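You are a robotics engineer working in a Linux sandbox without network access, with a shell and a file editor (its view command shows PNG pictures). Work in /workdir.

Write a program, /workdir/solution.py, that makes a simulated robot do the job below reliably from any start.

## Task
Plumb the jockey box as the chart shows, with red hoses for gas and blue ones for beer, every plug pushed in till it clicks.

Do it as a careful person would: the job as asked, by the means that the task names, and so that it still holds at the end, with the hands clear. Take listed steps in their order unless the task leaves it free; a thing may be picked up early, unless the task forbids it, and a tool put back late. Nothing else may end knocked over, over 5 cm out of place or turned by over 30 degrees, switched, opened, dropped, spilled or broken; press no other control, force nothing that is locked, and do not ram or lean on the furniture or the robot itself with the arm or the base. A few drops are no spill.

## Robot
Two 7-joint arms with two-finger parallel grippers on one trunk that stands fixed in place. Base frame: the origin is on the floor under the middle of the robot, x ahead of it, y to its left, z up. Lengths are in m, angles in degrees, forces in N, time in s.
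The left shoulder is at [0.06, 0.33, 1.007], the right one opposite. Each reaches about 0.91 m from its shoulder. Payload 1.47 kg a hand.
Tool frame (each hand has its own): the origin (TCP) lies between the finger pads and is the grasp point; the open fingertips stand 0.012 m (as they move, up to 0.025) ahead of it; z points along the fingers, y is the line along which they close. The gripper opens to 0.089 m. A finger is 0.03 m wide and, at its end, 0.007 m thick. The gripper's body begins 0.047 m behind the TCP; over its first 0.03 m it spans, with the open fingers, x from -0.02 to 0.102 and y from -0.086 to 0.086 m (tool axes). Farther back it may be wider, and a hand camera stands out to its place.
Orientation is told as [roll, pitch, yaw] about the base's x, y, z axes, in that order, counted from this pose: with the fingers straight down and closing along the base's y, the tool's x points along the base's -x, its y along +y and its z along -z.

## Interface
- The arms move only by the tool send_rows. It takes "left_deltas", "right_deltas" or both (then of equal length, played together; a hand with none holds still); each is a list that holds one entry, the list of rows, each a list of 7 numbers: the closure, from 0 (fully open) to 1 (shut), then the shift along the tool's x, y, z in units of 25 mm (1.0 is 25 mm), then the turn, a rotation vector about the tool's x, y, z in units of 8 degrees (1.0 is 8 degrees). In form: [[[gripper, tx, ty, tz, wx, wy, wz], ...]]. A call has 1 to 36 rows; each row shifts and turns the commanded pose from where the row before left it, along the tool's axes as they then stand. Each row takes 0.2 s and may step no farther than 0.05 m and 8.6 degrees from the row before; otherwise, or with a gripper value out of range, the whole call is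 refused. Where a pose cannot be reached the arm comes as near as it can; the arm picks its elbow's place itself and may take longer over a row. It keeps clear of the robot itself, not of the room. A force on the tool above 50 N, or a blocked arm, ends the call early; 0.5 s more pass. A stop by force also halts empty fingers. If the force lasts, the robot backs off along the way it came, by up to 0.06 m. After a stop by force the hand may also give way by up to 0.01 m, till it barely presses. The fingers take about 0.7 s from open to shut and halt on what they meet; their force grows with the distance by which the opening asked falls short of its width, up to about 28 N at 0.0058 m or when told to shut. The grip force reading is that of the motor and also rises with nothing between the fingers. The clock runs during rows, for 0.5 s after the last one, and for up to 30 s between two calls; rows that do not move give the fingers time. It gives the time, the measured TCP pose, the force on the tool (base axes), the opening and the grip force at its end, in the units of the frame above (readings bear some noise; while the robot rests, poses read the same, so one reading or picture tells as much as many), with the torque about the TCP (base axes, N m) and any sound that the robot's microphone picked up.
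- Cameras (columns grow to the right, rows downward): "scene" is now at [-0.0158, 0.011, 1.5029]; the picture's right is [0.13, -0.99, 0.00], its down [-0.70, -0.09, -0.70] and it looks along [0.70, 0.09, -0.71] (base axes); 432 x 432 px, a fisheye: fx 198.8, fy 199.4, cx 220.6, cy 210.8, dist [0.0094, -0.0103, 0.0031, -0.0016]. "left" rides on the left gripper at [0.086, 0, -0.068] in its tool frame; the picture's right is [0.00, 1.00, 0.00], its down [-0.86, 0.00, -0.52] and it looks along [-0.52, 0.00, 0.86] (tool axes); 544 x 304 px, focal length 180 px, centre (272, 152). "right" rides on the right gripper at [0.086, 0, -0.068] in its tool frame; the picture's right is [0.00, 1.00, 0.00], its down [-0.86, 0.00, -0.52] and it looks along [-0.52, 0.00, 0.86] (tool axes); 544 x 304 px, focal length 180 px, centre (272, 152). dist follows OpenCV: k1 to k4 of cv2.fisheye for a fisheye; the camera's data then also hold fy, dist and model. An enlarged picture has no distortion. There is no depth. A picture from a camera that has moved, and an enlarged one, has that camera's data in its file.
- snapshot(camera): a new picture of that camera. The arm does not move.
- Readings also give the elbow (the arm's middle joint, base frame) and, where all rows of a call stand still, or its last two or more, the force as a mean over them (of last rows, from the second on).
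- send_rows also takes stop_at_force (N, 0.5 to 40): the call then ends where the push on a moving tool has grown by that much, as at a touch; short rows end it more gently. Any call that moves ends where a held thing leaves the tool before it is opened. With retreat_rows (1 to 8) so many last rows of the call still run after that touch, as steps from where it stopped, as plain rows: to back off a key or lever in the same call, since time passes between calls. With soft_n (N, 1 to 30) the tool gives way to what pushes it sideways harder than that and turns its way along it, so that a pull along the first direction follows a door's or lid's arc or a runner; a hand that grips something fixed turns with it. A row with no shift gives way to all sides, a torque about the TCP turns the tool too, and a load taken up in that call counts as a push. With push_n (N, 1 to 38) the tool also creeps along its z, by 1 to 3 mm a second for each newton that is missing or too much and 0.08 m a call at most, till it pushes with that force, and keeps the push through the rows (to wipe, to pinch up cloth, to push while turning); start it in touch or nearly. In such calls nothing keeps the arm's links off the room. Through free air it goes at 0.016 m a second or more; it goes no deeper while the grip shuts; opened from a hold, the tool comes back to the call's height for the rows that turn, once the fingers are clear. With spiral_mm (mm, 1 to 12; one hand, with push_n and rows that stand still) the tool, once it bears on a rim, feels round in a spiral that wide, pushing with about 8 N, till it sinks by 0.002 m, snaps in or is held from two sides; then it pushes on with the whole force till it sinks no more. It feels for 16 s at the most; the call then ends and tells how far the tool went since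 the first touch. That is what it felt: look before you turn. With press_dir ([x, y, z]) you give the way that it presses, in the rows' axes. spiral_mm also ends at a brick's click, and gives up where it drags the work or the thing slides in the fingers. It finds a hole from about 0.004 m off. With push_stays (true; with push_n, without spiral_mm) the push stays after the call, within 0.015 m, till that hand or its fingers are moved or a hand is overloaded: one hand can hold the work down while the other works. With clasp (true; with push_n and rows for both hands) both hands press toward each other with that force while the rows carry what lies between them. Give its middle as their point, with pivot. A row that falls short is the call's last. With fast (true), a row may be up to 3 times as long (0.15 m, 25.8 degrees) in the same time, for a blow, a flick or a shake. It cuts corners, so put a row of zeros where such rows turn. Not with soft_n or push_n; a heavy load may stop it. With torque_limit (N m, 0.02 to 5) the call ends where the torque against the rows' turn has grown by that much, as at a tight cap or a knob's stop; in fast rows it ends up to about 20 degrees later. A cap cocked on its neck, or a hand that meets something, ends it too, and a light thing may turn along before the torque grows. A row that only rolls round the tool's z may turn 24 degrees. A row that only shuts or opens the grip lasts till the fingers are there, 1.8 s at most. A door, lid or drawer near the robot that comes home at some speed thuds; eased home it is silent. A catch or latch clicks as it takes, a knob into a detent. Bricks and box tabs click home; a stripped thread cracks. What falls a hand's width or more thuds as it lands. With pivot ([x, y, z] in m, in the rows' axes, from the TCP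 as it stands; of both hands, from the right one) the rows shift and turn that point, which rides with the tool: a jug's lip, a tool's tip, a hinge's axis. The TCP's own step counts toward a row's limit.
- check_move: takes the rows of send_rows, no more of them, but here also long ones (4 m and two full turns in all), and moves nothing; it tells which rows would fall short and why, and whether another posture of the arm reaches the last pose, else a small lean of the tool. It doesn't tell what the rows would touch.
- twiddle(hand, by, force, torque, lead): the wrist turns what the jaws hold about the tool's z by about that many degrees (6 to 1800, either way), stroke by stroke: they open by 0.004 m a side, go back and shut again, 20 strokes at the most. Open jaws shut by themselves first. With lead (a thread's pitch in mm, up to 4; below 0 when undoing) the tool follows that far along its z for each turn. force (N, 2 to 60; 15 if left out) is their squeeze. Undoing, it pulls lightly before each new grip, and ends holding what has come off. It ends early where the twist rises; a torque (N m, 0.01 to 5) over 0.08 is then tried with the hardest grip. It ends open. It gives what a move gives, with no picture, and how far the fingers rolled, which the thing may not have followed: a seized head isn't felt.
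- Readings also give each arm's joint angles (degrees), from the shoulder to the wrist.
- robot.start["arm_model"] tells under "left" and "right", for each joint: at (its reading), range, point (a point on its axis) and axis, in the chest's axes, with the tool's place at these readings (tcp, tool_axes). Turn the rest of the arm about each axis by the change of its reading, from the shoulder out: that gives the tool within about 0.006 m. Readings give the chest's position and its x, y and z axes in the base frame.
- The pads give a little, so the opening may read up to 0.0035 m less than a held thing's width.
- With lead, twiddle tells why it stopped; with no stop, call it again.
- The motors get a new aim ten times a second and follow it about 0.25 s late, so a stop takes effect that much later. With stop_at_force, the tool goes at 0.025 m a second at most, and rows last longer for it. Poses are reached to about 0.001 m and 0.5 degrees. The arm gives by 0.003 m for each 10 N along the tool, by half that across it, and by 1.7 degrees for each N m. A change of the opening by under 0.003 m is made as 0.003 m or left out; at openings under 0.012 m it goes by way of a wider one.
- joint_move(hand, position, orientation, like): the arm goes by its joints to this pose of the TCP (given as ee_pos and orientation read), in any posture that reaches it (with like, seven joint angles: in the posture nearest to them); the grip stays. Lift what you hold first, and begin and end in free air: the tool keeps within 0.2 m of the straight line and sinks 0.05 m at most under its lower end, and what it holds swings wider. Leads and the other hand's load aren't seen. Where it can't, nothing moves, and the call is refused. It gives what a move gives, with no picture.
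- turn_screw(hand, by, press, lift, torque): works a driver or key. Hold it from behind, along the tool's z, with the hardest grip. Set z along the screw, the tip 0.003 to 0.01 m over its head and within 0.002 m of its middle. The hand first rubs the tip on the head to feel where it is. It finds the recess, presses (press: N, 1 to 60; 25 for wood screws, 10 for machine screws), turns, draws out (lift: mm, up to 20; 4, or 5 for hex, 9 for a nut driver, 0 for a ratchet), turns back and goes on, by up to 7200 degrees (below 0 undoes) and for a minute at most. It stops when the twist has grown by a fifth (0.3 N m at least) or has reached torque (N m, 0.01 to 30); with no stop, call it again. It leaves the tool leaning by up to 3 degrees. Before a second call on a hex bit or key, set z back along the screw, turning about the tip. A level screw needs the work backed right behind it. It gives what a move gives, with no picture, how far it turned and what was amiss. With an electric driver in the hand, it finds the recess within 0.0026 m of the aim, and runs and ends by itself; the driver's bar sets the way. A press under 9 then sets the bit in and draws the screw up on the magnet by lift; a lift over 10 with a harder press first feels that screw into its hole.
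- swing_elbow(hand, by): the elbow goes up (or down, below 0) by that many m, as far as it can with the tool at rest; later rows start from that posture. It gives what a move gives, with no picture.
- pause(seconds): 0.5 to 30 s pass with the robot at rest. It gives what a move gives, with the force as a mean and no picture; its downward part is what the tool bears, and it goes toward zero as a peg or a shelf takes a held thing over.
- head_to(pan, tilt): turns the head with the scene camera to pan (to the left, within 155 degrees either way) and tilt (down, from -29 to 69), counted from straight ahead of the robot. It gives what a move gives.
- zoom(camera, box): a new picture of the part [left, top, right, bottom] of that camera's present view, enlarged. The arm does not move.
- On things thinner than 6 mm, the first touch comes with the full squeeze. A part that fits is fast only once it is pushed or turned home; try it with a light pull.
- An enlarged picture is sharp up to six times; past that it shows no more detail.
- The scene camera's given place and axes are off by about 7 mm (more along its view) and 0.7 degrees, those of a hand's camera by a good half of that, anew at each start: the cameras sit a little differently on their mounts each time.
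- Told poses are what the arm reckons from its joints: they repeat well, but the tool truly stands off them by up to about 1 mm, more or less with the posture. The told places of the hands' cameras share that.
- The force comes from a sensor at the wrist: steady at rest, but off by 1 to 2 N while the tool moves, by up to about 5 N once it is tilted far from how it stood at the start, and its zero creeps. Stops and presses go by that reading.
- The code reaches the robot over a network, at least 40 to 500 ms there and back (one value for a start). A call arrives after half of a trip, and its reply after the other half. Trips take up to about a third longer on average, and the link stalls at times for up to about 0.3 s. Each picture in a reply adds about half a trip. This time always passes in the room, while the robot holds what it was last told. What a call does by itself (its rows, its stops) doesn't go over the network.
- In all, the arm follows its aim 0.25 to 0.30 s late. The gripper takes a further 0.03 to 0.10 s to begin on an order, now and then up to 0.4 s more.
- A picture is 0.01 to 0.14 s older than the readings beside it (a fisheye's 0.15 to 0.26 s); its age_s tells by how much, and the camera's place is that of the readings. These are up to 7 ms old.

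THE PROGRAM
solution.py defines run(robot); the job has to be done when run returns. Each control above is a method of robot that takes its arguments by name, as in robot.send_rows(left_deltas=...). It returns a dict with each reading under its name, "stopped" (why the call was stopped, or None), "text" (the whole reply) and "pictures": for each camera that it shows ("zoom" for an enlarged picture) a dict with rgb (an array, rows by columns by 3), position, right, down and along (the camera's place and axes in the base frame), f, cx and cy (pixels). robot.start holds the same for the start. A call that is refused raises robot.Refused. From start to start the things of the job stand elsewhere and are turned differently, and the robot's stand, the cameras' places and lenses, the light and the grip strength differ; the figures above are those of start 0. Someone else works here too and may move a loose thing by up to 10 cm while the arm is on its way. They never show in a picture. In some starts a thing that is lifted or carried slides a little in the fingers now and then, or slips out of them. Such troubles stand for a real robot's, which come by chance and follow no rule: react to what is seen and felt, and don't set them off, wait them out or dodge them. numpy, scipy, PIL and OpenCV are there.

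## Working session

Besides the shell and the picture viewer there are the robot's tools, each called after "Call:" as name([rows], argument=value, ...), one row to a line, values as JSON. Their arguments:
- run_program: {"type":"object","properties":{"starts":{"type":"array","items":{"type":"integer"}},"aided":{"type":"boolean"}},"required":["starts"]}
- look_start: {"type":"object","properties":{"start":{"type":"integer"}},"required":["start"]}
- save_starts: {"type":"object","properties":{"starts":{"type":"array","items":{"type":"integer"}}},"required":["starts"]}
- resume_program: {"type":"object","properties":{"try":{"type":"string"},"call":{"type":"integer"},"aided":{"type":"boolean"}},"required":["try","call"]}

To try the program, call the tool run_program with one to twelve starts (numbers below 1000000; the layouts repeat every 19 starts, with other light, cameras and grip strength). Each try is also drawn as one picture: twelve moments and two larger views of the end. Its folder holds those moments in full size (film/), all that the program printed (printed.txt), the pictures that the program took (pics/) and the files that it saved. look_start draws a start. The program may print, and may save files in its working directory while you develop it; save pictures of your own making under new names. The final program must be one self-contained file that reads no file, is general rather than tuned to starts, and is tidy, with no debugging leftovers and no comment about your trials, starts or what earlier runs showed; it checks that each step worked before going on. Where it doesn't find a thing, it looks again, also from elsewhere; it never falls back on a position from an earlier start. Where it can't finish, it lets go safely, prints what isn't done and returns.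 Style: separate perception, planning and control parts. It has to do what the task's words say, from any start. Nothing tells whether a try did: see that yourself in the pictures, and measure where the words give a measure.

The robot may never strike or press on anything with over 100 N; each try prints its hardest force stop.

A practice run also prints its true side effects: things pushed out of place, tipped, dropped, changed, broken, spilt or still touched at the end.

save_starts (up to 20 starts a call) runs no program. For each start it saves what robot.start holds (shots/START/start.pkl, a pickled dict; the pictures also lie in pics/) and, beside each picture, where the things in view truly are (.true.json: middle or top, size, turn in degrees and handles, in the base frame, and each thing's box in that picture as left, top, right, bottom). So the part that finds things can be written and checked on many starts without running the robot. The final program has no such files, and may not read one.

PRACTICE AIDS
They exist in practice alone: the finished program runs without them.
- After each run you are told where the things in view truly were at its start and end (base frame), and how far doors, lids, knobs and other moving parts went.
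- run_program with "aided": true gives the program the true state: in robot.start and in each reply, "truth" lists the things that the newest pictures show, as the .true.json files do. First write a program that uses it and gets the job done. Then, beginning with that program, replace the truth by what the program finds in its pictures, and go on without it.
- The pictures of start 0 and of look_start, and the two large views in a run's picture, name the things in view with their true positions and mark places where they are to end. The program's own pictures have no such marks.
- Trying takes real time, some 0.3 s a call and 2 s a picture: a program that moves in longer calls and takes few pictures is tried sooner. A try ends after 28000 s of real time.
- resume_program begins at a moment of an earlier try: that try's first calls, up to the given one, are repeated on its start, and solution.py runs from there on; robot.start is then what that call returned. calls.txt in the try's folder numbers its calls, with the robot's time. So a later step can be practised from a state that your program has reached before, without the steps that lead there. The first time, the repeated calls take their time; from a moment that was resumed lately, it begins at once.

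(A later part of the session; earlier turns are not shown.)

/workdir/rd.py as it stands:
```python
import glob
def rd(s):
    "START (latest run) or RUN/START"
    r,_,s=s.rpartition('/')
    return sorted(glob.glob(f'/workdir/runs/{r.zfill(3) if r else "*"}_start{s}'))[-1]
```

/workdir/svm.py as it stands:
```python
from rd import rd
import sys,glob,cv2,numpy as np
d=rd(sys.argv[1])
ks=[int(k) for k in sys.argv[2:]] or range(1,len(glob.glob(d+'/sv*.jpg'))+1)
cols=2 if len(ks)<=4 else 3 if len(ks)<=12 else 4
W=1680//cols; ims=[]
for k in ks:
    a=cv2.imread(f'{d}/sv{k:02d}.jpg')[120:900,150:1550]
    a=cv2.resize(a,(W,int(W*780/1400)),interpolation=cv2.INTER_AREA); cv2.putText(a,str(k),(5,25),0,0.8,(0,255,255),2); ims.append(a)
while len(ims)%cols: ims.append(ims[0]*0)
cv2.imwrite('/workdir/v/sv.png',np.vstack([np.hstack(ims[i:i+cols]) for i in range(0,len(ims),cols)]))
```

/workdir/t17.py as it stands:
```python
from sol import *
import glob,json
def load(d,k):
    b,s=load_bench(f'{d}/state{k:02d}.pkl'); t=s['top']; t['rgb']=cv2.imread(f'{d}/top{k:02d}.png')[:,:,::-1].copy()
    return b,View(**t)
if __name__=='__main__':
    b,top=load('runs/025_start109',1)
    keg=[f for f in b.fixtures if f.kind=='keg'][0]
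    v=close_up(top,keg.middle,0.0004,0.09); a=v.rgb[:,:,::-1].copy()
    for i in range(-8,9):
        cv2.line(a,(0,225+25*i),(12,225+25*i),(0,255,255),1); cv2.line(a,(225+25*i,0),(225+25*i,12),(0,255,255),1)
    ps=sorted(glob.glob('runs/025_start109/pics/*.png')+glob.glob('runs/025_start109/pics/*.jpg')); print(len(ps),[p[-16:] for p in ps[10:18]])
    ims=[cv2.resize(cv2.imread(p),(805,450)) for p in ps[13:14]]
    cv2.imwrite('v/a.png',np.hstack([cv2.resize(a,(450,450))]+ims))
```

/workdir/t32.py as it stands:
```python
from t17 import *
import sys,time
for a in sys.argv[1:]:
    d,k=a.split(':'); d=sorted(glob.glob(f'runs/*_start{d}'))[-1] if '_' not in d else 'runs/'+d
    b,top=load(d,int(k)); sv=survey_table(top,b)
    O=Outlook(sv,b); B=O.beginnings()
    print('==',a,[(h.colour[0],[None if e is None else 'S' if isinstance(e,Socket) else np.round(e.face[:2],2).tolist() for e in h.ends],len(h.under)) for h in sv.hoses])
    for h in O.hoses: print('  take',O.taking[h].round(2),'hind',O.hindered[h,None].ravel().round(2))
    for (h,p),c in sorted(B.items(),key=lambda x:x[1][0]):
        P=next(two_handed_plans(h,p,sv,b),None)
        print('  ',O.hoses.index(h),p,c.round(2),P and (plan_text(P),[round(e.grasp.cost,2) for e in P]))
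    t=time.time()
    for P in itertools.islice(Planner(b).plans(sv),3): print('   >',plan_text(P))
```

View /workdir/v/b.png

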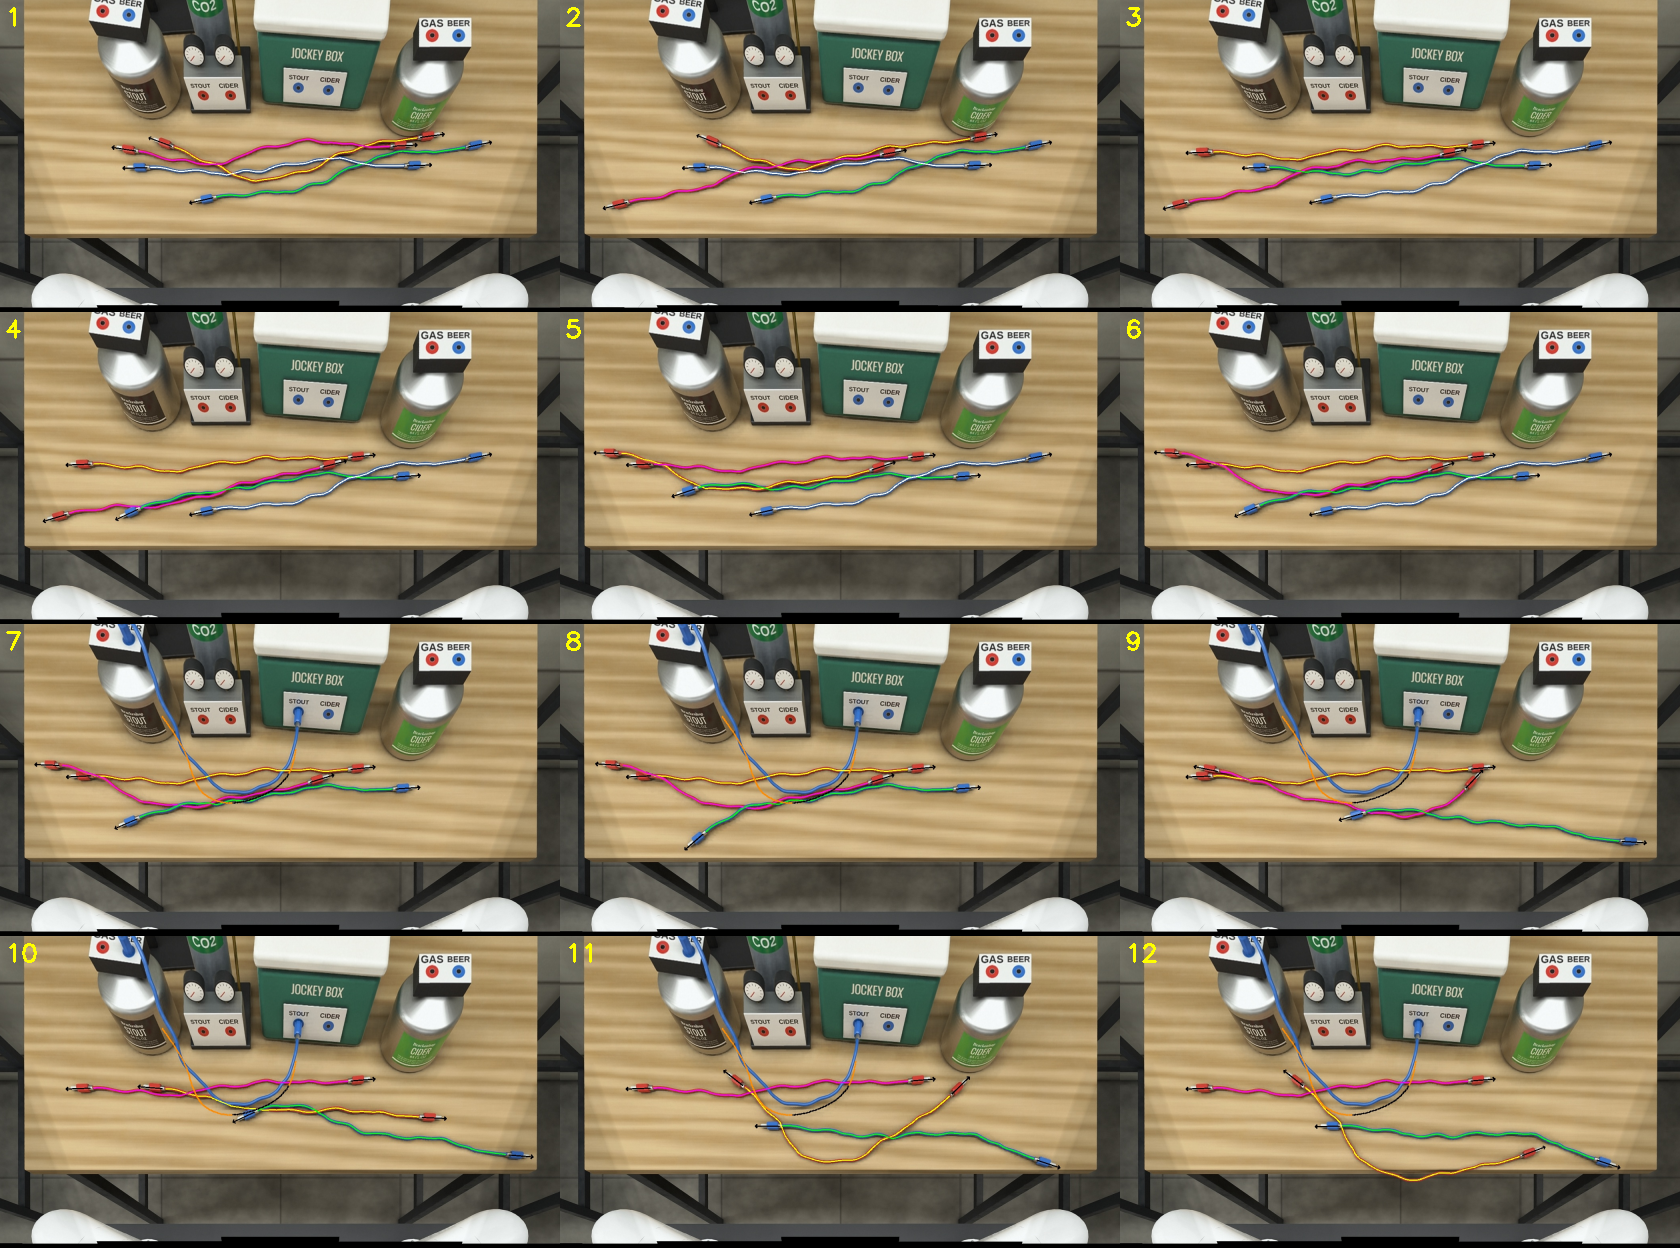

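```bash
cd /workdir && grep -n "scene\|SURVEY\|PLAN\|stock" runs/035_start155/log.txt | sed -n 28,70p | cut -c1-260; python svm.py 158 1 2 3 4 7 8 10 11 13 14 15 16 && cp v/sv.png v/b.png; python svm.py 158 17 18 19 20 21 22 23 24 25 26 && cp v/sv.png v/c.png
```

```text
151:   stock 1.31 3
152:PLAN R b(0.52,-0.48,-78) o32 -> box-stout@-0 & L b(0.38,0.18,102) o32 -> keg-stout@120
182:   scene11 call 269
204:   scene12 call 282
235:   scene13 call 303
239:SURVEY 7 call 318 {} ['r P(0.52,-0.21,-84,0.99)-P(0.50,0.50,92,0.85) 0.646 u1', 'r P(0.49,-0.11,-73,1.00)-P(0.53,0.58,88,0.81) 0.649 u1', 'b P(0.38,0.39,114,0.99)-P(0.47,-0.32,-86,0.99) 0.649 u1']
240:   stock 1.81 0
241:PLAN L b(0.39,0.37,114) o32 -> (0.35,0.35,109)
256:   scene14 call 333
259:   scene15 call 336
263:SURVEY 8 call 351 {} ['r P(0.52,-0.21,-84,1.00)-P(0.50,0.50,93,0.88) 0.647 u1', 'r P(0.49,-0.11,-72,0.99)-P(0.53,0.58,87,0.80) 0.649 u1', 'b P(0.47,-0.32,-86,0.99)-P(0.34,0.37,130,0.99) 0.649 u1']
264:   stock 1.81 1
265:PLAN R b(0.47,-0.30,-86) o32 -> (0.34,-0.57,-94)
281:   scene16 call 367
284:   scene17 call 370
288:SURVEY 9 call 385 {} ['r P(0.52,-0.21,-85,1.00)-P(0.50,0.50,91,0.96) 0.648 u1', 'r P(0.49,-0.19,-43,0.99)-P(0.52,0.49,79,0.94) 0.648 u1', 'b P(0.40,0.12,107,0.99)-P(0.34,-0.59,-94,0.99) 0.650 u1']
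289:   stock 1.81 2
290:PLAN R r(0.48,-0.17,-43) o32 -> (0.43,-0.37,-94)
306:   scene18 call 401
309:   scene19 call 404
313:SURVEY 10 call 419 {} ['r P(0.43,-0.38,-93,0.99)-P(0.50,0.32,86,0.94) 0.648 u1', 'r P(0.52,-0.21,-85,1.00)-P(0.50,0.50,92,0.98) 0.648 u1', 'b P(0.43,0.09,115,0.99)-P(0.33,-0.60,-95,0.99) 0.650 u1']
314:   stock 1.81 3
315:PLAN R b hose0.23(0.42,-0.14,-106 flip) o26 -> (0.38,-0.06,-90)
329:   scene20 call 433
332:   scene21 call 436
336:SURVEY 11 call 451 {} ['r P(0.51,-0.30,-46,0.99)-P(0.53,0.27,52,0.98) 0.651 u1', 'r P(0.52,-0.21,-85,1.00)-P(0.50,0.50,92,0.98) 0.648 u1', 'b P(0.41,0.18,91,0.99)-P(0.31,-0.52,-109,0.99) 0.652 u1']
337:   stock 1.81 4
338:PLAN R r(0.49,-0.29,-46) o32 -> (0.34,-0.31,-93)
353:   scene22 call 466
356:   scene23 call 469
360:SURVEY 12 call 484 {} ['r P(0.34,-0.33,-70,0.99)-P(0.53,0.27,52,0.98) 0.651 u1', 'r P(0.52,-0.21,-85,1.00)-P(0.50,0.50,92,0.98) 0.648 u1', 'b P(0.40,0.18,91,0.99)-P(0.31,-0.52,-109,0.99) 0.651 u0']
361:   stock 1.81 5
362:PLAN L r(0.50,0.49,92) o32 -> reg-cider@-0 & R r(0.52,-0.19,-85) o32 -> keg-cider@-120
391:   scene24 call 512
417:   scene25 call 527
442:   scene26 call 545
446:SURVEY 13 call 560 {} []
447:   stock 0.0 0
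448:NOPLAN
449:SURVEY 14 call 572 {} []
450:   stock 0.0 1
451:NOPLAN
452:SURVEY 15 call 584 {} []
```

View /workdir/v/b.png

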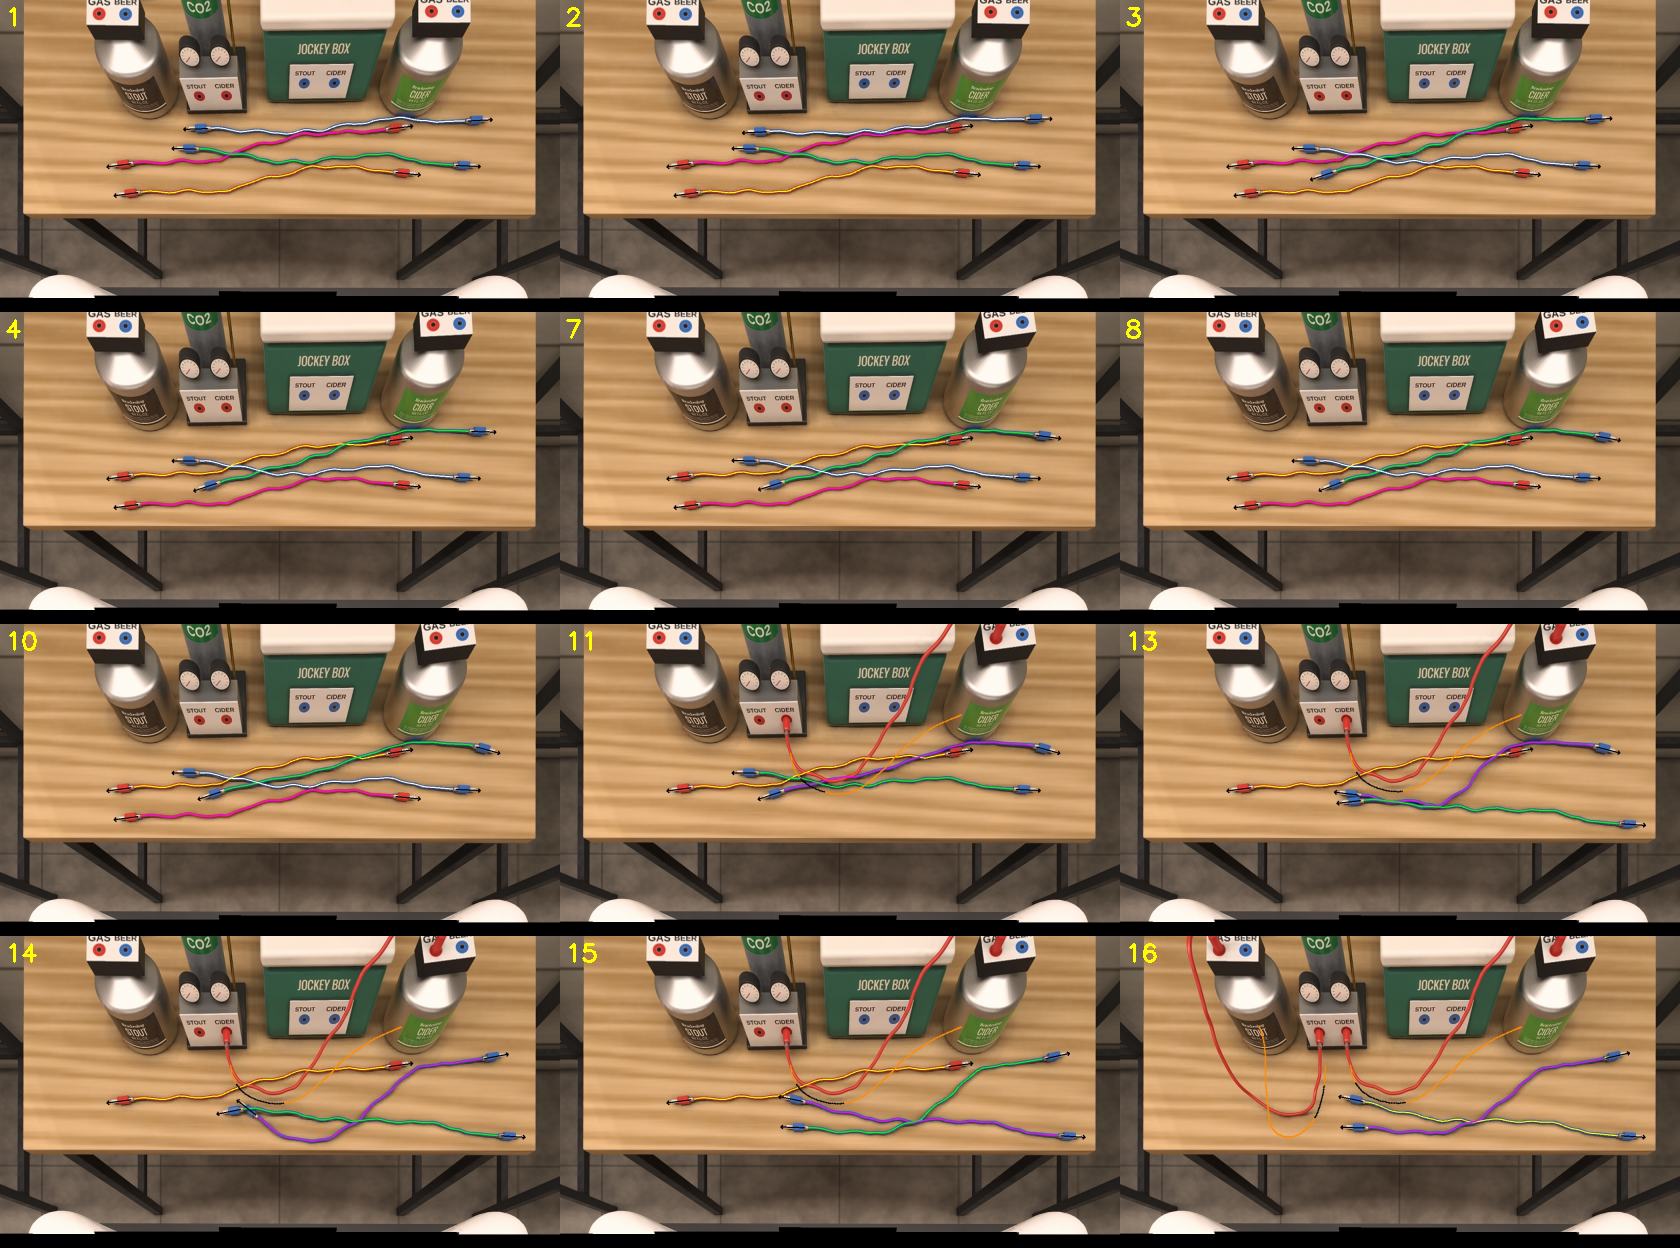

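View /workdir/v/c.png

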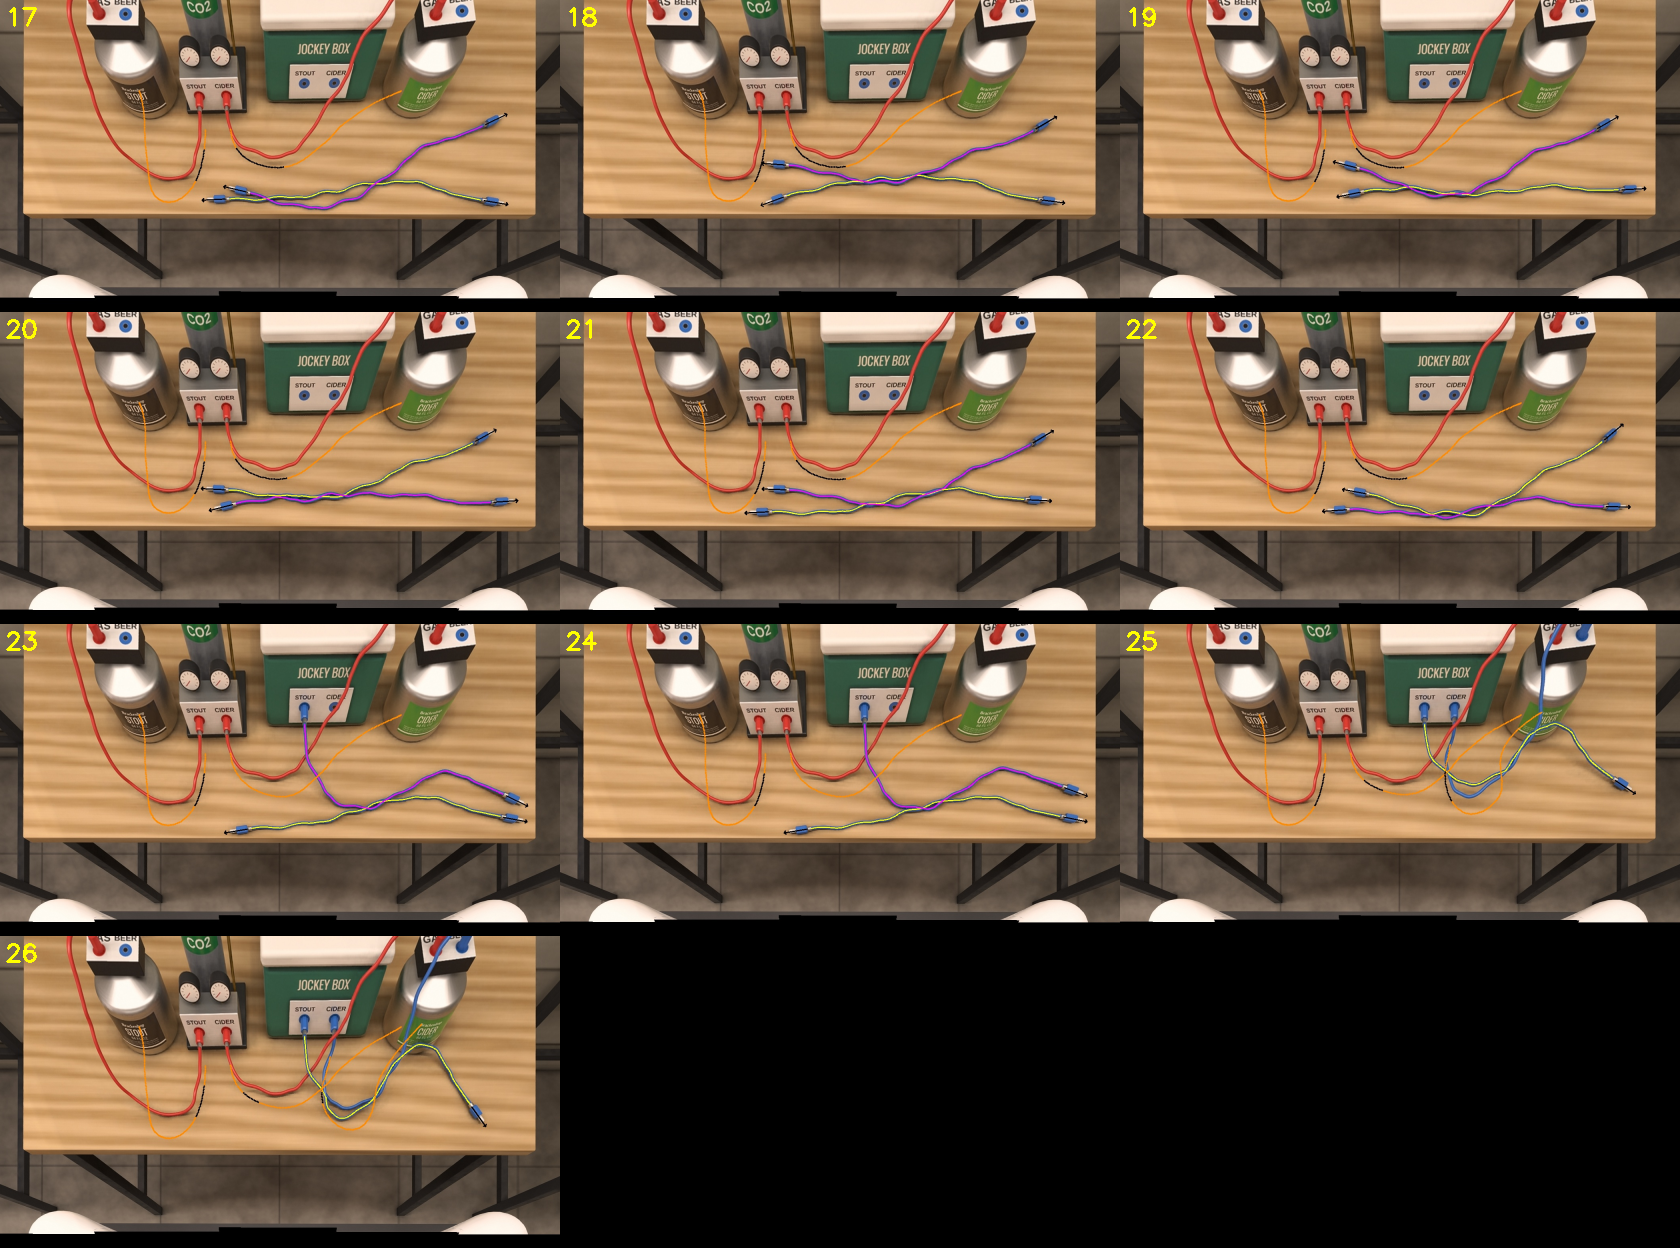

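```bash
cd /workdir && python t32.py 155:1 155:4 155:7 155:8 155:10 158:22 153:13 2>&1 | cut -c1-250; cat t25.py; python t25.py 035_start158:22 2>&1 | head -40
```

```text
== 155:1 [('r', [[0.54, -0.38], [0.53, 0.3]], 0), ('r', [[0.51, 0.39], [0.52, -0.31]], 1), ('b', [[0.38, 0.2], [0.52, -0.5]], 0), ('b', [[0.47, -0.35], [0.46, 0.36]], 2)]
  take [0.6] hind [0. 0. 0.]
  take [0.37] hind [0. 0. 0.]
  take [0.] hind [0. 0. 0.]
  take [0.1] hind [0. 0. 0.]
   0 the red cider socket of the regulator [2.98] None
   1 the red cider socket of the regulator [3.43] None
   2 the blue stout socket of the box [3.85] ('R b(0.52,-0.48,-78) o32 -> box-stout@-0 & L b(0.38,0.18,102) o32 -> keg-stout@120', [np.float64(0.01), np.float64(0.01)])
   3 the blue stout socket of the box [4.71] ('R b(0.47,-0.33,-88) o32 -> box-stout@-0 & L b(0.46,0.34,91) o32 -> keg-stout@120', [np.float64(0.0), np.float64(0.0)])
   0 the red stout socket of the regulator [4.81] None
   1 the red stout socket of the regulator [5.13] None
   2 the blue cider socket of the box [5.69] ('L b(0.38,0.18,102) o32 -> box-cider@-0 & R b(0.52,-0.48,-78) o32 -> keg-cider@-120', [np.float64(0.01), np.float64(0.01)])
   3 the blue cider socket of the box [5.99] ('L b(0.46,0.34,91) o32 -> box-cider@-0 & R b(0.47,-0.33,-88) o32 -> keg-cider@-120', [np.float64(0.0), np.float64(0.0)])
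   > L r(0.50,0.37,81) o32 -> (0.37,0.55,103)
   > L r(0.50,0.37,81) o32 -> (0.42,0.57,99)
   > L r(0.50,0.37,261 flip) o32 -> (0.37,0.55,283)
== 155:4 [('r', [[0.52, -0.21], [0.5, 0.5]], 0), ('r', [[0.37, 0.56], [0.5, -0.14]], 1), ('b', [[0.47, -0.32], [0.37, 0.38]], 2), ('b', [[0.38, 0.2], [0.52, -0.5]], 0)]
  take [0.02] hind [0. 0. 0.]
  take [0.] hind [0. 0. 0.]
  take [0.] hind [0. 0. 0.]
  take [0.] hind [0. 0. 0.]
   3 the blue stout socket of the box [1.38] ('R b(0.52,-0.48,-78) o32 -> box-stout@-0 & L b(0.38,0.18,102) o32 -> keg-stout@120', [np.float64(0.01), np.float64(0.01)])
   1 the red cider socket of the regulator [1.76] None
   0 the red cider socket of the regulator [1.98] ('L r(0.50,0.49,92) o32 -> reg-cider@-0 & R r(0.52,-0.19,-84) o32 -> keg-cider@-120', [np.float64(0.0), np.float64(0.0)])
   2 the blue stout socket of the box [2.4] None
   0 the red stout socket of the regulator [2.79] ('R r(0.52,-0.19,-84) o32 -> reg-stout@-0 & L r(0.50,0.49,92) o32 -> keg-stout@120', [np.float64(0.0), np.float64(0.0)])
   1 the red stout socket of the regulator [2.9] None
   3 the blue cider socket of the box [4.75] ('L b(0.38,0.18,102) o32 -> box-cider@-0 & R b(0.52,-0.48,-78) o32 -> keg-cider@-120', [np.float64(0.01), np.float64(0.01)])
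   2 the blue cider socket of the box [4.88] None
   > L r(0.37,0.55,107) o32 -> (0.52,0.57,82)
   > R b(0.47,-0.30,-86) o32 -> (0.35,-0.57,-94)
   > L r(0.37,0.55,107) o32 -> (0.55,0.55,79)
== 155:7 [('r', [[0.52, -0.21], [0.5, 0.5]], 1), ('r', [[0.49, -0.11], [0.53, 0.58]], 1), ('b', [[0.38, 0.39], [0.47, -0.32]], 1)]
  take [0.02] hind [0.   0.03 0.08]
  take [0.02] hind [0.   0.   0.04]
  take [0.] hind [0.   0.   0.01]
   1 the red cider socket of the regulator [1.81] None
   0 the red cider socket of the regulator [2.54] None
   1 the red stout socket of the regulator [2.61] None
   2 the blue cider socket of the box [3.12] ('L b(0.39,0.37,114) o32 -> box-cider@-0 & R b(0.47,-0.30,-86) o32 -> keg-cider@-120', [np.float64(0.01), np.float64(0.0)])
   0 the red stout socket of the regulator [3.3] None
   > L b(0.39,0.37,114) o32 -> (0.35,0.35,109)
   > L b(0.39,0.37,294 flip) o32 -> (0.35,0.35,289)
   > L b(0.39,0.37,114,r-9) o27 -> (0.35,0.35,109)
== 155:8 [('r', [[0.52, -0.21], [0.5, 0.5]], 1), ('r', [[0.49, -0.11], [0.53, 0.58]], 1), ('b', [[0.47, -0.32], [0.34, 0.37]], 1)]
  take [0.02] hind [0.   0.03 0.08]
  take [0.02] hind [0.   0.   0.04]
  take [0.02] hind [0. 0. 0.]
   1 the red cider socket of the regulator [1.88] None
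   1 the red stout socket of the regulator [2.44] None
   0 the red cider socket of the regulator [2.59] None
   2 the blue cider socket of the box [3.14] ('L b(0.35,0.35,130) o32 -> box-cider@-0 & R b(0.47,-0.30,-86) o32 -> keg-cider@-120', [np.float64(0.02), np.float64(0.0)])
   0 the red stout socket of the regulator [3.17] None
   > R b(0.47,-0.30,-86) o32 -> (0.34,-0.57,-94)
   > R b(0.47,-0.30,-266 flip) o32 -> (0.34,-0.57,-274)
   > R b(0.47,-0.30,-86,r9) o27 -> (0.34,-0.57,-94)
== 155:10 [('r', [[0.43, -0.38], [0.5, 0.32]], 1), ('r', [[0.52, -0.21], [0.5, 0.5]], 1), ('b', [[0.43, 0.09], [0.33, -0.6]], 1)]
  take [0.] hind [0.14 0.   0.02]
  take [0.03] hind [0.   0.03 0.08]
  take [0.06] hind [0.9 0.  0. ]
   1 the red cider socket of the regulator [2.7] ('L r(0.50,0.49,92) o32 -> reg-cider@-0 & R r(0.52,-0.19,-85) o32 -> keg-cider@-120', [np.float64(0.0), np.float64(0.02)])
   0 the red cider socket of the regulator [3.13] None
   0 the red stout socket of the regulator [3.57] None
   2 the blue cider socket of the box [4.05] None
   1 the red stout socket of the regulator [4.06] ('R r(0.52,-0.19,-85) o32 -> reg-stout@-0 & L r(0.50,0.49,92) o32 -> keg-stout@120', [np.float64(0.02), np.float64(0.0)])
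   > R b hose0.23(0.42,-0.14,-106 flip) o26 -> (0.38,-0.06,-90)
   > R b hose0.23(0.42,-0.14,-106 flip) o26 -> (0.36,-0.02,-87)
   > R b hose0.23(0.42,-0.14,-106 flip) o26 -> (0.39,-0.12,-89)
== 158:22 [('b', [[0.43, 0.11], [0.58, -0.53]], 0), ('b', [[0.38, 0.16], [0.39, -0.54]], 1)]
  take [0.] hind [0.   0.   0.08]
  take [0.07] hind [0.   0.   0.01]
   0 the blue stout socket of the box [0.24] None
   0 the blue cider socket of the box [0.84] ('L b(0.43,0.10,79) o32 -> box-cider@-0 & R b(0.57,-0.52,-50) o32 -> keg-cider@-120', [np.float64(0.01), np.float64(0.06)])
   1 the blue cider socket of the box [1.4] ('L b(0.39,0.15,94) o32 -> box-cider@-0 & R b(0.39,-0.53,-91) o32 -> keg-cider@-120', [np.float64(0.0), np.float64(0.0)])
   1 the blue stout socket of the box [1.97] None
   > L b(0.43,0.10,79) o32 -> box-stout@-0 & R b(0.57,-0.52,-50) o32 -> (0.44,-0.55,-93)
   > L b(0.43,0.10,79) o32 -> box-stout@-0 & R b(0.57,-0.52,-50) o32 -> (0.46,-0.55,-92)
   > L b(0.43,0.10,79) o32 -> box-stout@-0 & R b(0.57,-0.52,-50) o32 -> (0.44,-0.55,-93)
== 153:13 [('r', [[0.4, -0.19], [0.33, 0.51]], 1), ('b', [[0.35, -0.42], [0.28, 0.29]], 1)]
  take [0.] hind [0. 0. 0.]
  take [0.03] hind [0.04 0.   0.  ]
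   0 the red stout socket of the regulator [0.63] ('R r(0.39,-0.17,-67) o32 -> reg-stout@17 & L r(0.33,0.49,92) o32 -> keg-stout@120', [np.float64(0.01), np.float64(0.0)])
   1 the blue cider socket of the box [2.02] None
   > L r(0.33,0.49,92) o32 -> (0.35,0.65,89)
   > L r(0.33,0.49,92) o32 -> (0.39,0.65,85)
   > L r(0.33,0.49,272 flip) o32 -> (0.35,0.65,269)
from t17 import *
import sys
for a in sys.argv[1:]:
    d,k=a.split(':'); d=sorted(glob.glob(f'runs/*_start{d}'))[-1] if '_' not in d else 'runs/'+d
    b,top=load(d,int(k)); sv=survey_table(top,b)
    for (hose,panel),c in sorted(Outlook(sv,b).beginnings().items(),key=lambda x:x[1][0])[:1]:
        keg,hands=b.keg_socket(panel),hands_for(panel,b)
        if not all(isinstance(e,Plug) for e in hose.ends): print(a,'end missing'); continue
        plugs=sorted(hose.ends,key=lambda p:SIDE[hands[1]]*p.face[1])
        ch=[plug_grasps(p,FOR_SOCKET[k],sv,b,[h]) for p,k,h in zip(plugs,(panel.fixture.kind,'keg'),hands)]
        waiting=(keg.point[0]-0.19,panel.point[1]+SIDE[hands[1]]*min(abs(keg.point[1]-panel.point[1])+0.1,0.42))
        print(a,panel,c.round(2),[len(c) for c in ch],'front',sv.strands[:,0].min(initial=9).round(3))
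        for seen in (sv,replace(sv,strands=NOTHING)):
          for gr in itertools.islice(itertools.product(*ch),1):
            L=list(lifting_ways(hose,gr,waiting,seen,b)); print('  lifts',len(L),[[bool(way_to(s,l[-1],g.grip,g.hand,b,t)) for g,l,s,t in zip(gr,lifts,(panel,keg),(lifts[1][-1][:3],panel.at(FERRULE_END)))] for lifts in L[:2]])
            if seen is not sv:
                for lifts in L[:1]:
                    for g,l in zip(gr,lifts):
                        w=[g.pose]+l; print('   ',g.hand,[(np.round(p[:3],2).tolist(),bool(keeps_off([q,p],sv.strands))) for q,p in zip(w,w[1:])])
035_start158:22 the blue stout socket of the box [0.24] [3, 6] front 0.382
  lifts 0 []
  lifts 3 [[True, True], [True, True]]
    right [([0.56, -0.51, 0.8], True), ([0.55, -0.49, 0.96], True), ([0.47, -0.14, 0.96], True)]
    left [([0.43, 0.08, 0.8], True), ([0.43, 0.06, 0.96], True), ([0.47, 0.36, 0.96], False)]
```

```bash
cd /workdir && cat src/4_model.py src/3_bench.py; python svm.py 153 3 5 6 9 11 12 13 14 15 24 25 26 && cp v/sv.png v/b.png
```

```text
# ======================================================================================
# Planning
# ======================================================================================
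# A pose is (x, y, z, yaw, pitch, roll) of the point between a hand's fingertips. At pitch 0
# the fingers point down and the camera is behind them, seen along the yaw. A plug is held
# across the fingers with its tip pointing away from the camera. The hand leans back from
# the plug, most of all for the tall box, to keep the gripper's body off the panel, and it
# rolls about the plug where something stands close beside it.

HOLD_POINT = np.array([0.0, 0.0, 0.0213])
LEANS = {"regulator": np.radians([16, 25]), "box": np.radians([24]), "keg": np.radians([16, 25])}
BLOCKED = 0.3
LOW = 0.05
# A finished hose from its panel on: (share of the way across to the keg, share of its bow, height).
ARCH = np.array([(0, 0.2, 0.055), (0.05, 0.6, 0.04), (0.25, 0.9, 0.04), (0.55, 1, 0.07), (0.8, 0.82, 0.15), (0.93, 0.4, 0.24)])
FINGERS_DOWN = np.diag([-1.0, 1.0, -1.0])


def pose_at(point, yaw, pitch=0.0, roll=0.0):
    return np.r_[point, yaw, pitch, roll]


def moved(pose, shift):
    return pose + np.r_[shift, 0, 0, 0]


def axes_at(yaw, pitch, roll=0.0):
    return Rotation.from_euler("yxz", np.stack(np.broadcast_arrays(pitch, roll, yaw), -1)).as_matrix()


def tool_of(pose):
    """The TCP and the tool's axes for a pose, or for many."""
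    axes = axes_at(*pose[..., 3:].T) @ FINGERS_DOWN
    return pose[..., :3] - axes @ HOLD_POINT, axes


def plug_axes(pose, socket):
    """The directions (along, left, up) of a plug that a hand at this pose holds before a socket."""
    return axes_at(pose[3], np.pi / 2 * socket.on_keg, pose[5])


def rising(pose):
    """The way up out of a grasp, for each metre of height: straight, or along fingers that are rolled."""
    return UP + np.tan(pose[5]) * heading(pose[3] - np.pi / 2)


def through(start, waypoints, step=0.035, twist=0.125):
    """Poses (or pairs of them) in even steps from `start` through the waypoints."""
    poses = []
    for stop in waypoints:
        change = stop - start
        sizes = np.linalg.norm(change.reshape(-1, 2, 3), axis=-1) / [step, twist]
        count = max(1, int(np.ceil(sizes.max())))
        poses += [start + change * number / count for number in range(1, count + 1)]
        start = stop
    return np.array(poses)


def shoulder_of(hand):
    return np.array([0.06, 0.33 * SIDE[hand], 1.007])


def stretch(point, hand):
    """How far a point lies from this hand's shoulder, seen from above."""
    return np.linalg.norm(np.asarray(point)[..., :2] - shoulder_of(hand)[:2], axis=-1)


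def extension(pose, hand):
    """How far the wrist is from the shoulder at this pose; the arm is straight at 0.65."""
    tcp, axes = tool_of(pose)
    x, y, z = (tcp - shoulder_of(hand)) @ axes
    return float(np.hypot(np.hypot(x, y) - 0.076, z - 0.247))


def park_pose(hand):
    """Where a hand waits, out of the head camera's way."""
    return pose_at([0.20, 0.55 * SIDE[hand], 1.13], SIDE[hand] * np.pi / 4)


def fingertip_drop(pose, opening):
    """How far the lowest corner of a fingertip is below the point between the fingertips."""
    return 0.003 * np.cos(pose[4]) + 0.015 * abs(np.sin(pose[4])) + (opening / 2 + 0.007) * abs(np.sin(pose[5]))


@dataclass
class Grip:
    """How a plug sits in a hand: the lean, and its tip's place (along, left, up) from the fingers."""
    lean: float
    tip: np.ndarray

    @classmethod
    def at(cls, pose, height):
        """The grip on a lying plug when the hand is at this pose, so high over the table."""
        return cls(-pose[4], np.array([STEM_END - HOLD_DISTANCE, 0.0, BODY_RADIUS - height]))

    @property
    def middle(self):
        """The place of the middle of the plug's body."""
        return self.tip - [STEM_END - BODY_END / 2, 0, 0]

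    def slipped(self, shift, tilt):
        """The grip after the plug has shifted and tilted about its middle."""
        return Grip(self.lean + tilt, (self.middle + shift) @ turn([0, tilt, 0]) + self.tip - self.middle)

    def pose_before(self, socket, like, gap):
        """The pose with the plug's tip this far before a socket, turned about the plug `like` another."""
        pose = pose_at(socket.at(-gap), like[3], np.pi / 2 * socket.on_keg - self.lean, like[5])
        return moved(pose, -plug_axes(pose, socket) @ self.tip)


# ---- Room for the hand ---------------------------------------------------------------

def hand_shape(opening):
    """The hand as balls (x, y, z, radius) in the tool's frame."""
    return np.array([(x, side * y, z, radius) for side in (1, -1) for x, y, z, radius in [
        (0, opening / 2, 0.012, 0.014), (0, opening / 2 + 0.005, -0.012, 0.015), (0, 0.038 + 0.36 * opening, -0.044, 0.016),
        (0, 0.024, -0.078, 0.027), (0, 0.024, -0.11, 0.027), (0, 0.024, -0.14, 0.027),
        (-0.04, 0.01, -0.088, 0.017), (-0.04, 0.01, -0.125, 0.017),
        (0, 0.012, -0.18, 0.04), (0, 0, -0.23, 0.042), (0, 0, -0.28, 0.05),
        (0.088, 0, -0.072, 0.02), (0.05, 0, -0.11, 0.016)]])


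def distance_to_fixtures(points, bench):
    """How far these points are from the kegs, the regulator, the box and the plugs in them."""
    def outside(*excess):
        return np.linalg.norm(np.maximum(excess, 0), axis=0) + np.minimum(np.max(excess, axis=0), 0)

    height, distances = points[..., 2] - bench.table, []
    for fixture in bench.fixtures:
        offset = points - fixture.middle
        if fixture.kind == "keg":
            away = np.linalg.norm(offset[..., :2], axis=-1)
            distances += [outside(away - KEG_RADIUS, height - 0.115), outside(away - 0.06, offset[..., 2])]
        for front, rear, width, top in BLOCKS.get(fixture.kind, ()):
            distances.append(outside(np.abs(offset @ fixture.back - (front + rear) / 2) - (rear - front) / 2,
                                     np.abs(offset @ np.cross(fixture.back, UP)) - width / 2, height - top))
    for socket in bench.sockets:
        if socket.filled:
            distances += [np.linalg.norm(points - socket.at(-run), axis=-1) - 0.009 for run in (0.01, 0.025, 0.04)]
    return np.min(distances, axis=0)


def hand_balls(poses, opening):
    """The middles of the hand's balls at each of these poses, and their radii."""
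    (tcps, axes), shape = tool_of(np.atleast_2d(poses)), hand_shape(opening)
    return tcps[:, None] + np.einsum("nij,bj->nbi", axes, shape[:, :3]), shape[:, 3]


def clearance(poses, bench, opening=0.02):
    """The least distance of the hand from the fixtures at each of these poses."""
    middles, radii = hand_balls(poses, opening)
    return (distance_to_fixtures(middles, bench) - radii).min(1)


def way_is_clear(waypoints, bench, margin=0.004, loaded=False, opening=0.02):
    poses = np.vstack([waypoints[0], through(waypoints[0], waypoints[1:], step=0.012)])
    tips = poses[3:, :3] + 0.033 * axes_at(poses[3:, 3], poses[3:, 4] + LEANS["keg"][0])[..., 0]
    if loaded and distance_to_fixtures(tips, bench).min(initial=1) < 0.004:
        return False
    return clearance(poses, bench, opening).min() > margin


def keeps_off(waypoints, strands):
    """Whether the hand goes this way with no more than a brush against the finished hoses."""
    middles, radii = hand_balls(through(waypoints[0], waypoints[1:], step=0.008), 0.02)
    return np.all(cKDTree(strands).query(middles)[0] > 0.6 * radii + 0.002)


def room_along(points, yaws, runs, things):
    """How near, seen from above, these things come to spots so far ahead of each of the points."""
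    tree = cKDTree(things[:, :2])
    return np.min([tree.query((points + run * heading(yaws))[..., :2])[0] for run in runs], axis=0)


def low_ones(strands, bench):
    """The parts of the finished hoses that lie too low to be pushed aside by the hand."""
    return strands[strands[:, 2] < bench.table + LOW]


def overhang(points, yaws, strands, bench):
    """How much the finished hoses, which arch over the table, are in the way of a hand at these points.

    From BLOCKED on, one could get between the fingers; less is for those that the hand would push aside.
    """
    return (20 * np.maximum(0.045 - room_along(points, yaws, (0.01, -0.02), strands), 0)
            + 3 * np.maximum(0.05 - room_along(points, yaws, (-0.06, -0.09, -0.12), strands[strands[:, 2] > bench.table + LOW]), 0))


def hindrance(points, yaws, strands, bench):
    """How much the finished hoses hang over plugs at these points, lie on them or cut them off from the robot."""
    way_out = room_along(points, np.full(np.shape(yaws), np.pi), np.arange(0.03, 0.25, 0.04), strands)
    return (np.minimum(overhang(points, yaws, strands, bench) + BLOCKED * ramp(way_out, 0.065, 0.035), 2 * BLOCKED)
            + 0.5 * np.minimum(overhang(points, yaws, low_ones(strands, bench), bench), 2 * BLOCKED))


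def expected_course(panel, bench):
    """About how the hose from this socket to its keg will arch; the nearer the keg, the further it bows out."""
    keg, back = bench.keg_socket(panel).at(FERRULE_END), panel.fixture.back
    left = np.cross(UP, back)
    span = (keg - panel.point) @ left
    shares, bows, heights = ARCH.T[..., None]
    nodes = (panel.point + shares * span * left - bows * (0.27 - 0.25 * abs(span)) * back) * [1, 1, 0] + (bench.table + heights) * UP
    return resampled(np.vstack([nodes, keg]), 0.004)


def finger_rooms(point, yaw, clutter):
    """How far to the left and to the right of a grasp the nearest thing lies that a finger could land on."""
    along, across = ((clutter - point) @ heading(yaw + angle) for angle in (0, np.pi / 2))
    return np.array([np.min(side * across, where=(np.abs(along) < 0.018) & (side * across > -0.002), initial=0.05) for side in (1, -1)])

@dataclass
class Bench:
    """The table, what stands on it, and the poses at which a step has come to nothing."""
    table: float
    fixtures: list
    colour: np.ndarray = None
    outline: np.ndarray = None
    sockets: list = field(default_factory=list)
    misses: list = field(default_factory=list)

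    @property
    def kegs(self):
        return [fixture for fixture in self.fixtures if fixture.kind == "keg"]

    def inside(self, points):
        """How far these points lie within the table's edge."""
        normals = unit(np.roll(self.outline, -1, 0) - self.outline)[:, ::-1] * [-1, 1]
        normals *= np.sign(np.sum((self.outline.mean(0) - self.outline) * normals, 1))[:, None]
        return np.min(np.sum((np.asarray(points)[..., None, :2] - self.outline) * normals, -1), -1)

    def lean_of(self, keg):
        """The angle by which a keg is tipped, going by how high its top is."""
        return max(keg.middle[2] - self.table - KINDS["keg"][2], 0) / KEG_RADIUS

    def missed(self, pose):
        """How often a step at about this pose has come to nothing."""
        return sum(np.linalg.norm(miss[:3] - pose[:3]) < 0.012 and abs(miss[3] - pose[3]) < 0.4 and abs(miss[5] - pose[5]) < 0.25
                   for miss in self.misses)

    def keg_socket(self, socket):
        """The socket that the chart joins to this one of the regulator or the box."""
        return next(other for other in self.sockets
                    if other.on_keg and (other.colour, other.drink) == (socket.colour, socket.drink))


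def table_view(views, table):
    return top_view(views, table + BODY_RADIUS, (0.05, 1.0), (-0.85, 0.85), 0.001)


def follow_fixtures(top, bench):
    """Set the fixtures to where their free sockets show now, if they have been moved."""
    rings = find_rings(top)
    for fixture in bench.fixtures:
        free = [socket.index for socket in bench.sockets if socket.fixture is fixture and not socket.filled]
        others = top.project([socket.point for socket in bench.sockets if socket.fixture is not fixture or socket.filled])
        strays = [ring for ring in rings if np.linalg.norm(others - ring.pixel, axis=1).min() > 20]
        pixels = match_rings(top, strays, fixture, free, 0.13) if free else None
        if pixels is not None:
            shifts = top.at_height(pixels, fixture.middle[2]) - fixture.points[free]
            note("   follow", fixture.kind, (shifts[:, :2] * 1000).round(1).tolist()) if np.abs(shifts).max() > 0.002 else 0  #DEV
            if np.linalg.norm(shifts, axis=1).max() > 0.005:
                fixture.points = fixture.points + shifts


def close_up(view, point, step, half=0.06):
    """A top view of what lies round a point at its height, from a hand's camera."""
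    return top_view([view], point[2], (point[0] - half, point[0] + half), (point[1] - half, point[1] + half), step)


def plug_near(view, point, yaw, colour, bench):
    """The plug that lies about here, in a picture from close by; None if there is none."""
    plugs = find_plugs(close_up(view, point, 0.0005), point[2] - BODY_RADIUS, colour, bench.colour)
    return next((plug for plug in plugs if plug.score > 0.65 and plug.axis @ heading(yaw) > 0.9
                 and np.linalg.norm(plug.at(HOLD_DISTANCE) - point) < 0.015), None)


def hose_near(view, point, yaw, colour):
    """The point and the bearing of the hose that runs about here, in a picture from close by."""
    top = close_up(view, point, 0.001)
    level = colour_map(top.rgb, colour)
    if level.max() <= 0.5:
        return None
    pixels, angles = centre_lines(top.rgb, level)
    points, turns = top.at_height(pixels, point[2]), wrap(2 * (-angles - np.pi / 2 - yaw)) / 2
    misfits = np.linalg.norm(points - point, axis=1) / 0.015 + np.abs(turns) / 0.8
    if not len(points) or misfits.min() > 1.3:
        return None
    near = (np.linalg.norm(points - points[misfits.argmin()], axis=1) < 0.007) & (np.abs(turns - turns[misfits.argmin()]) < 0.3)
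    return points[near].mean(0), yaw + turns[near].mean()
```

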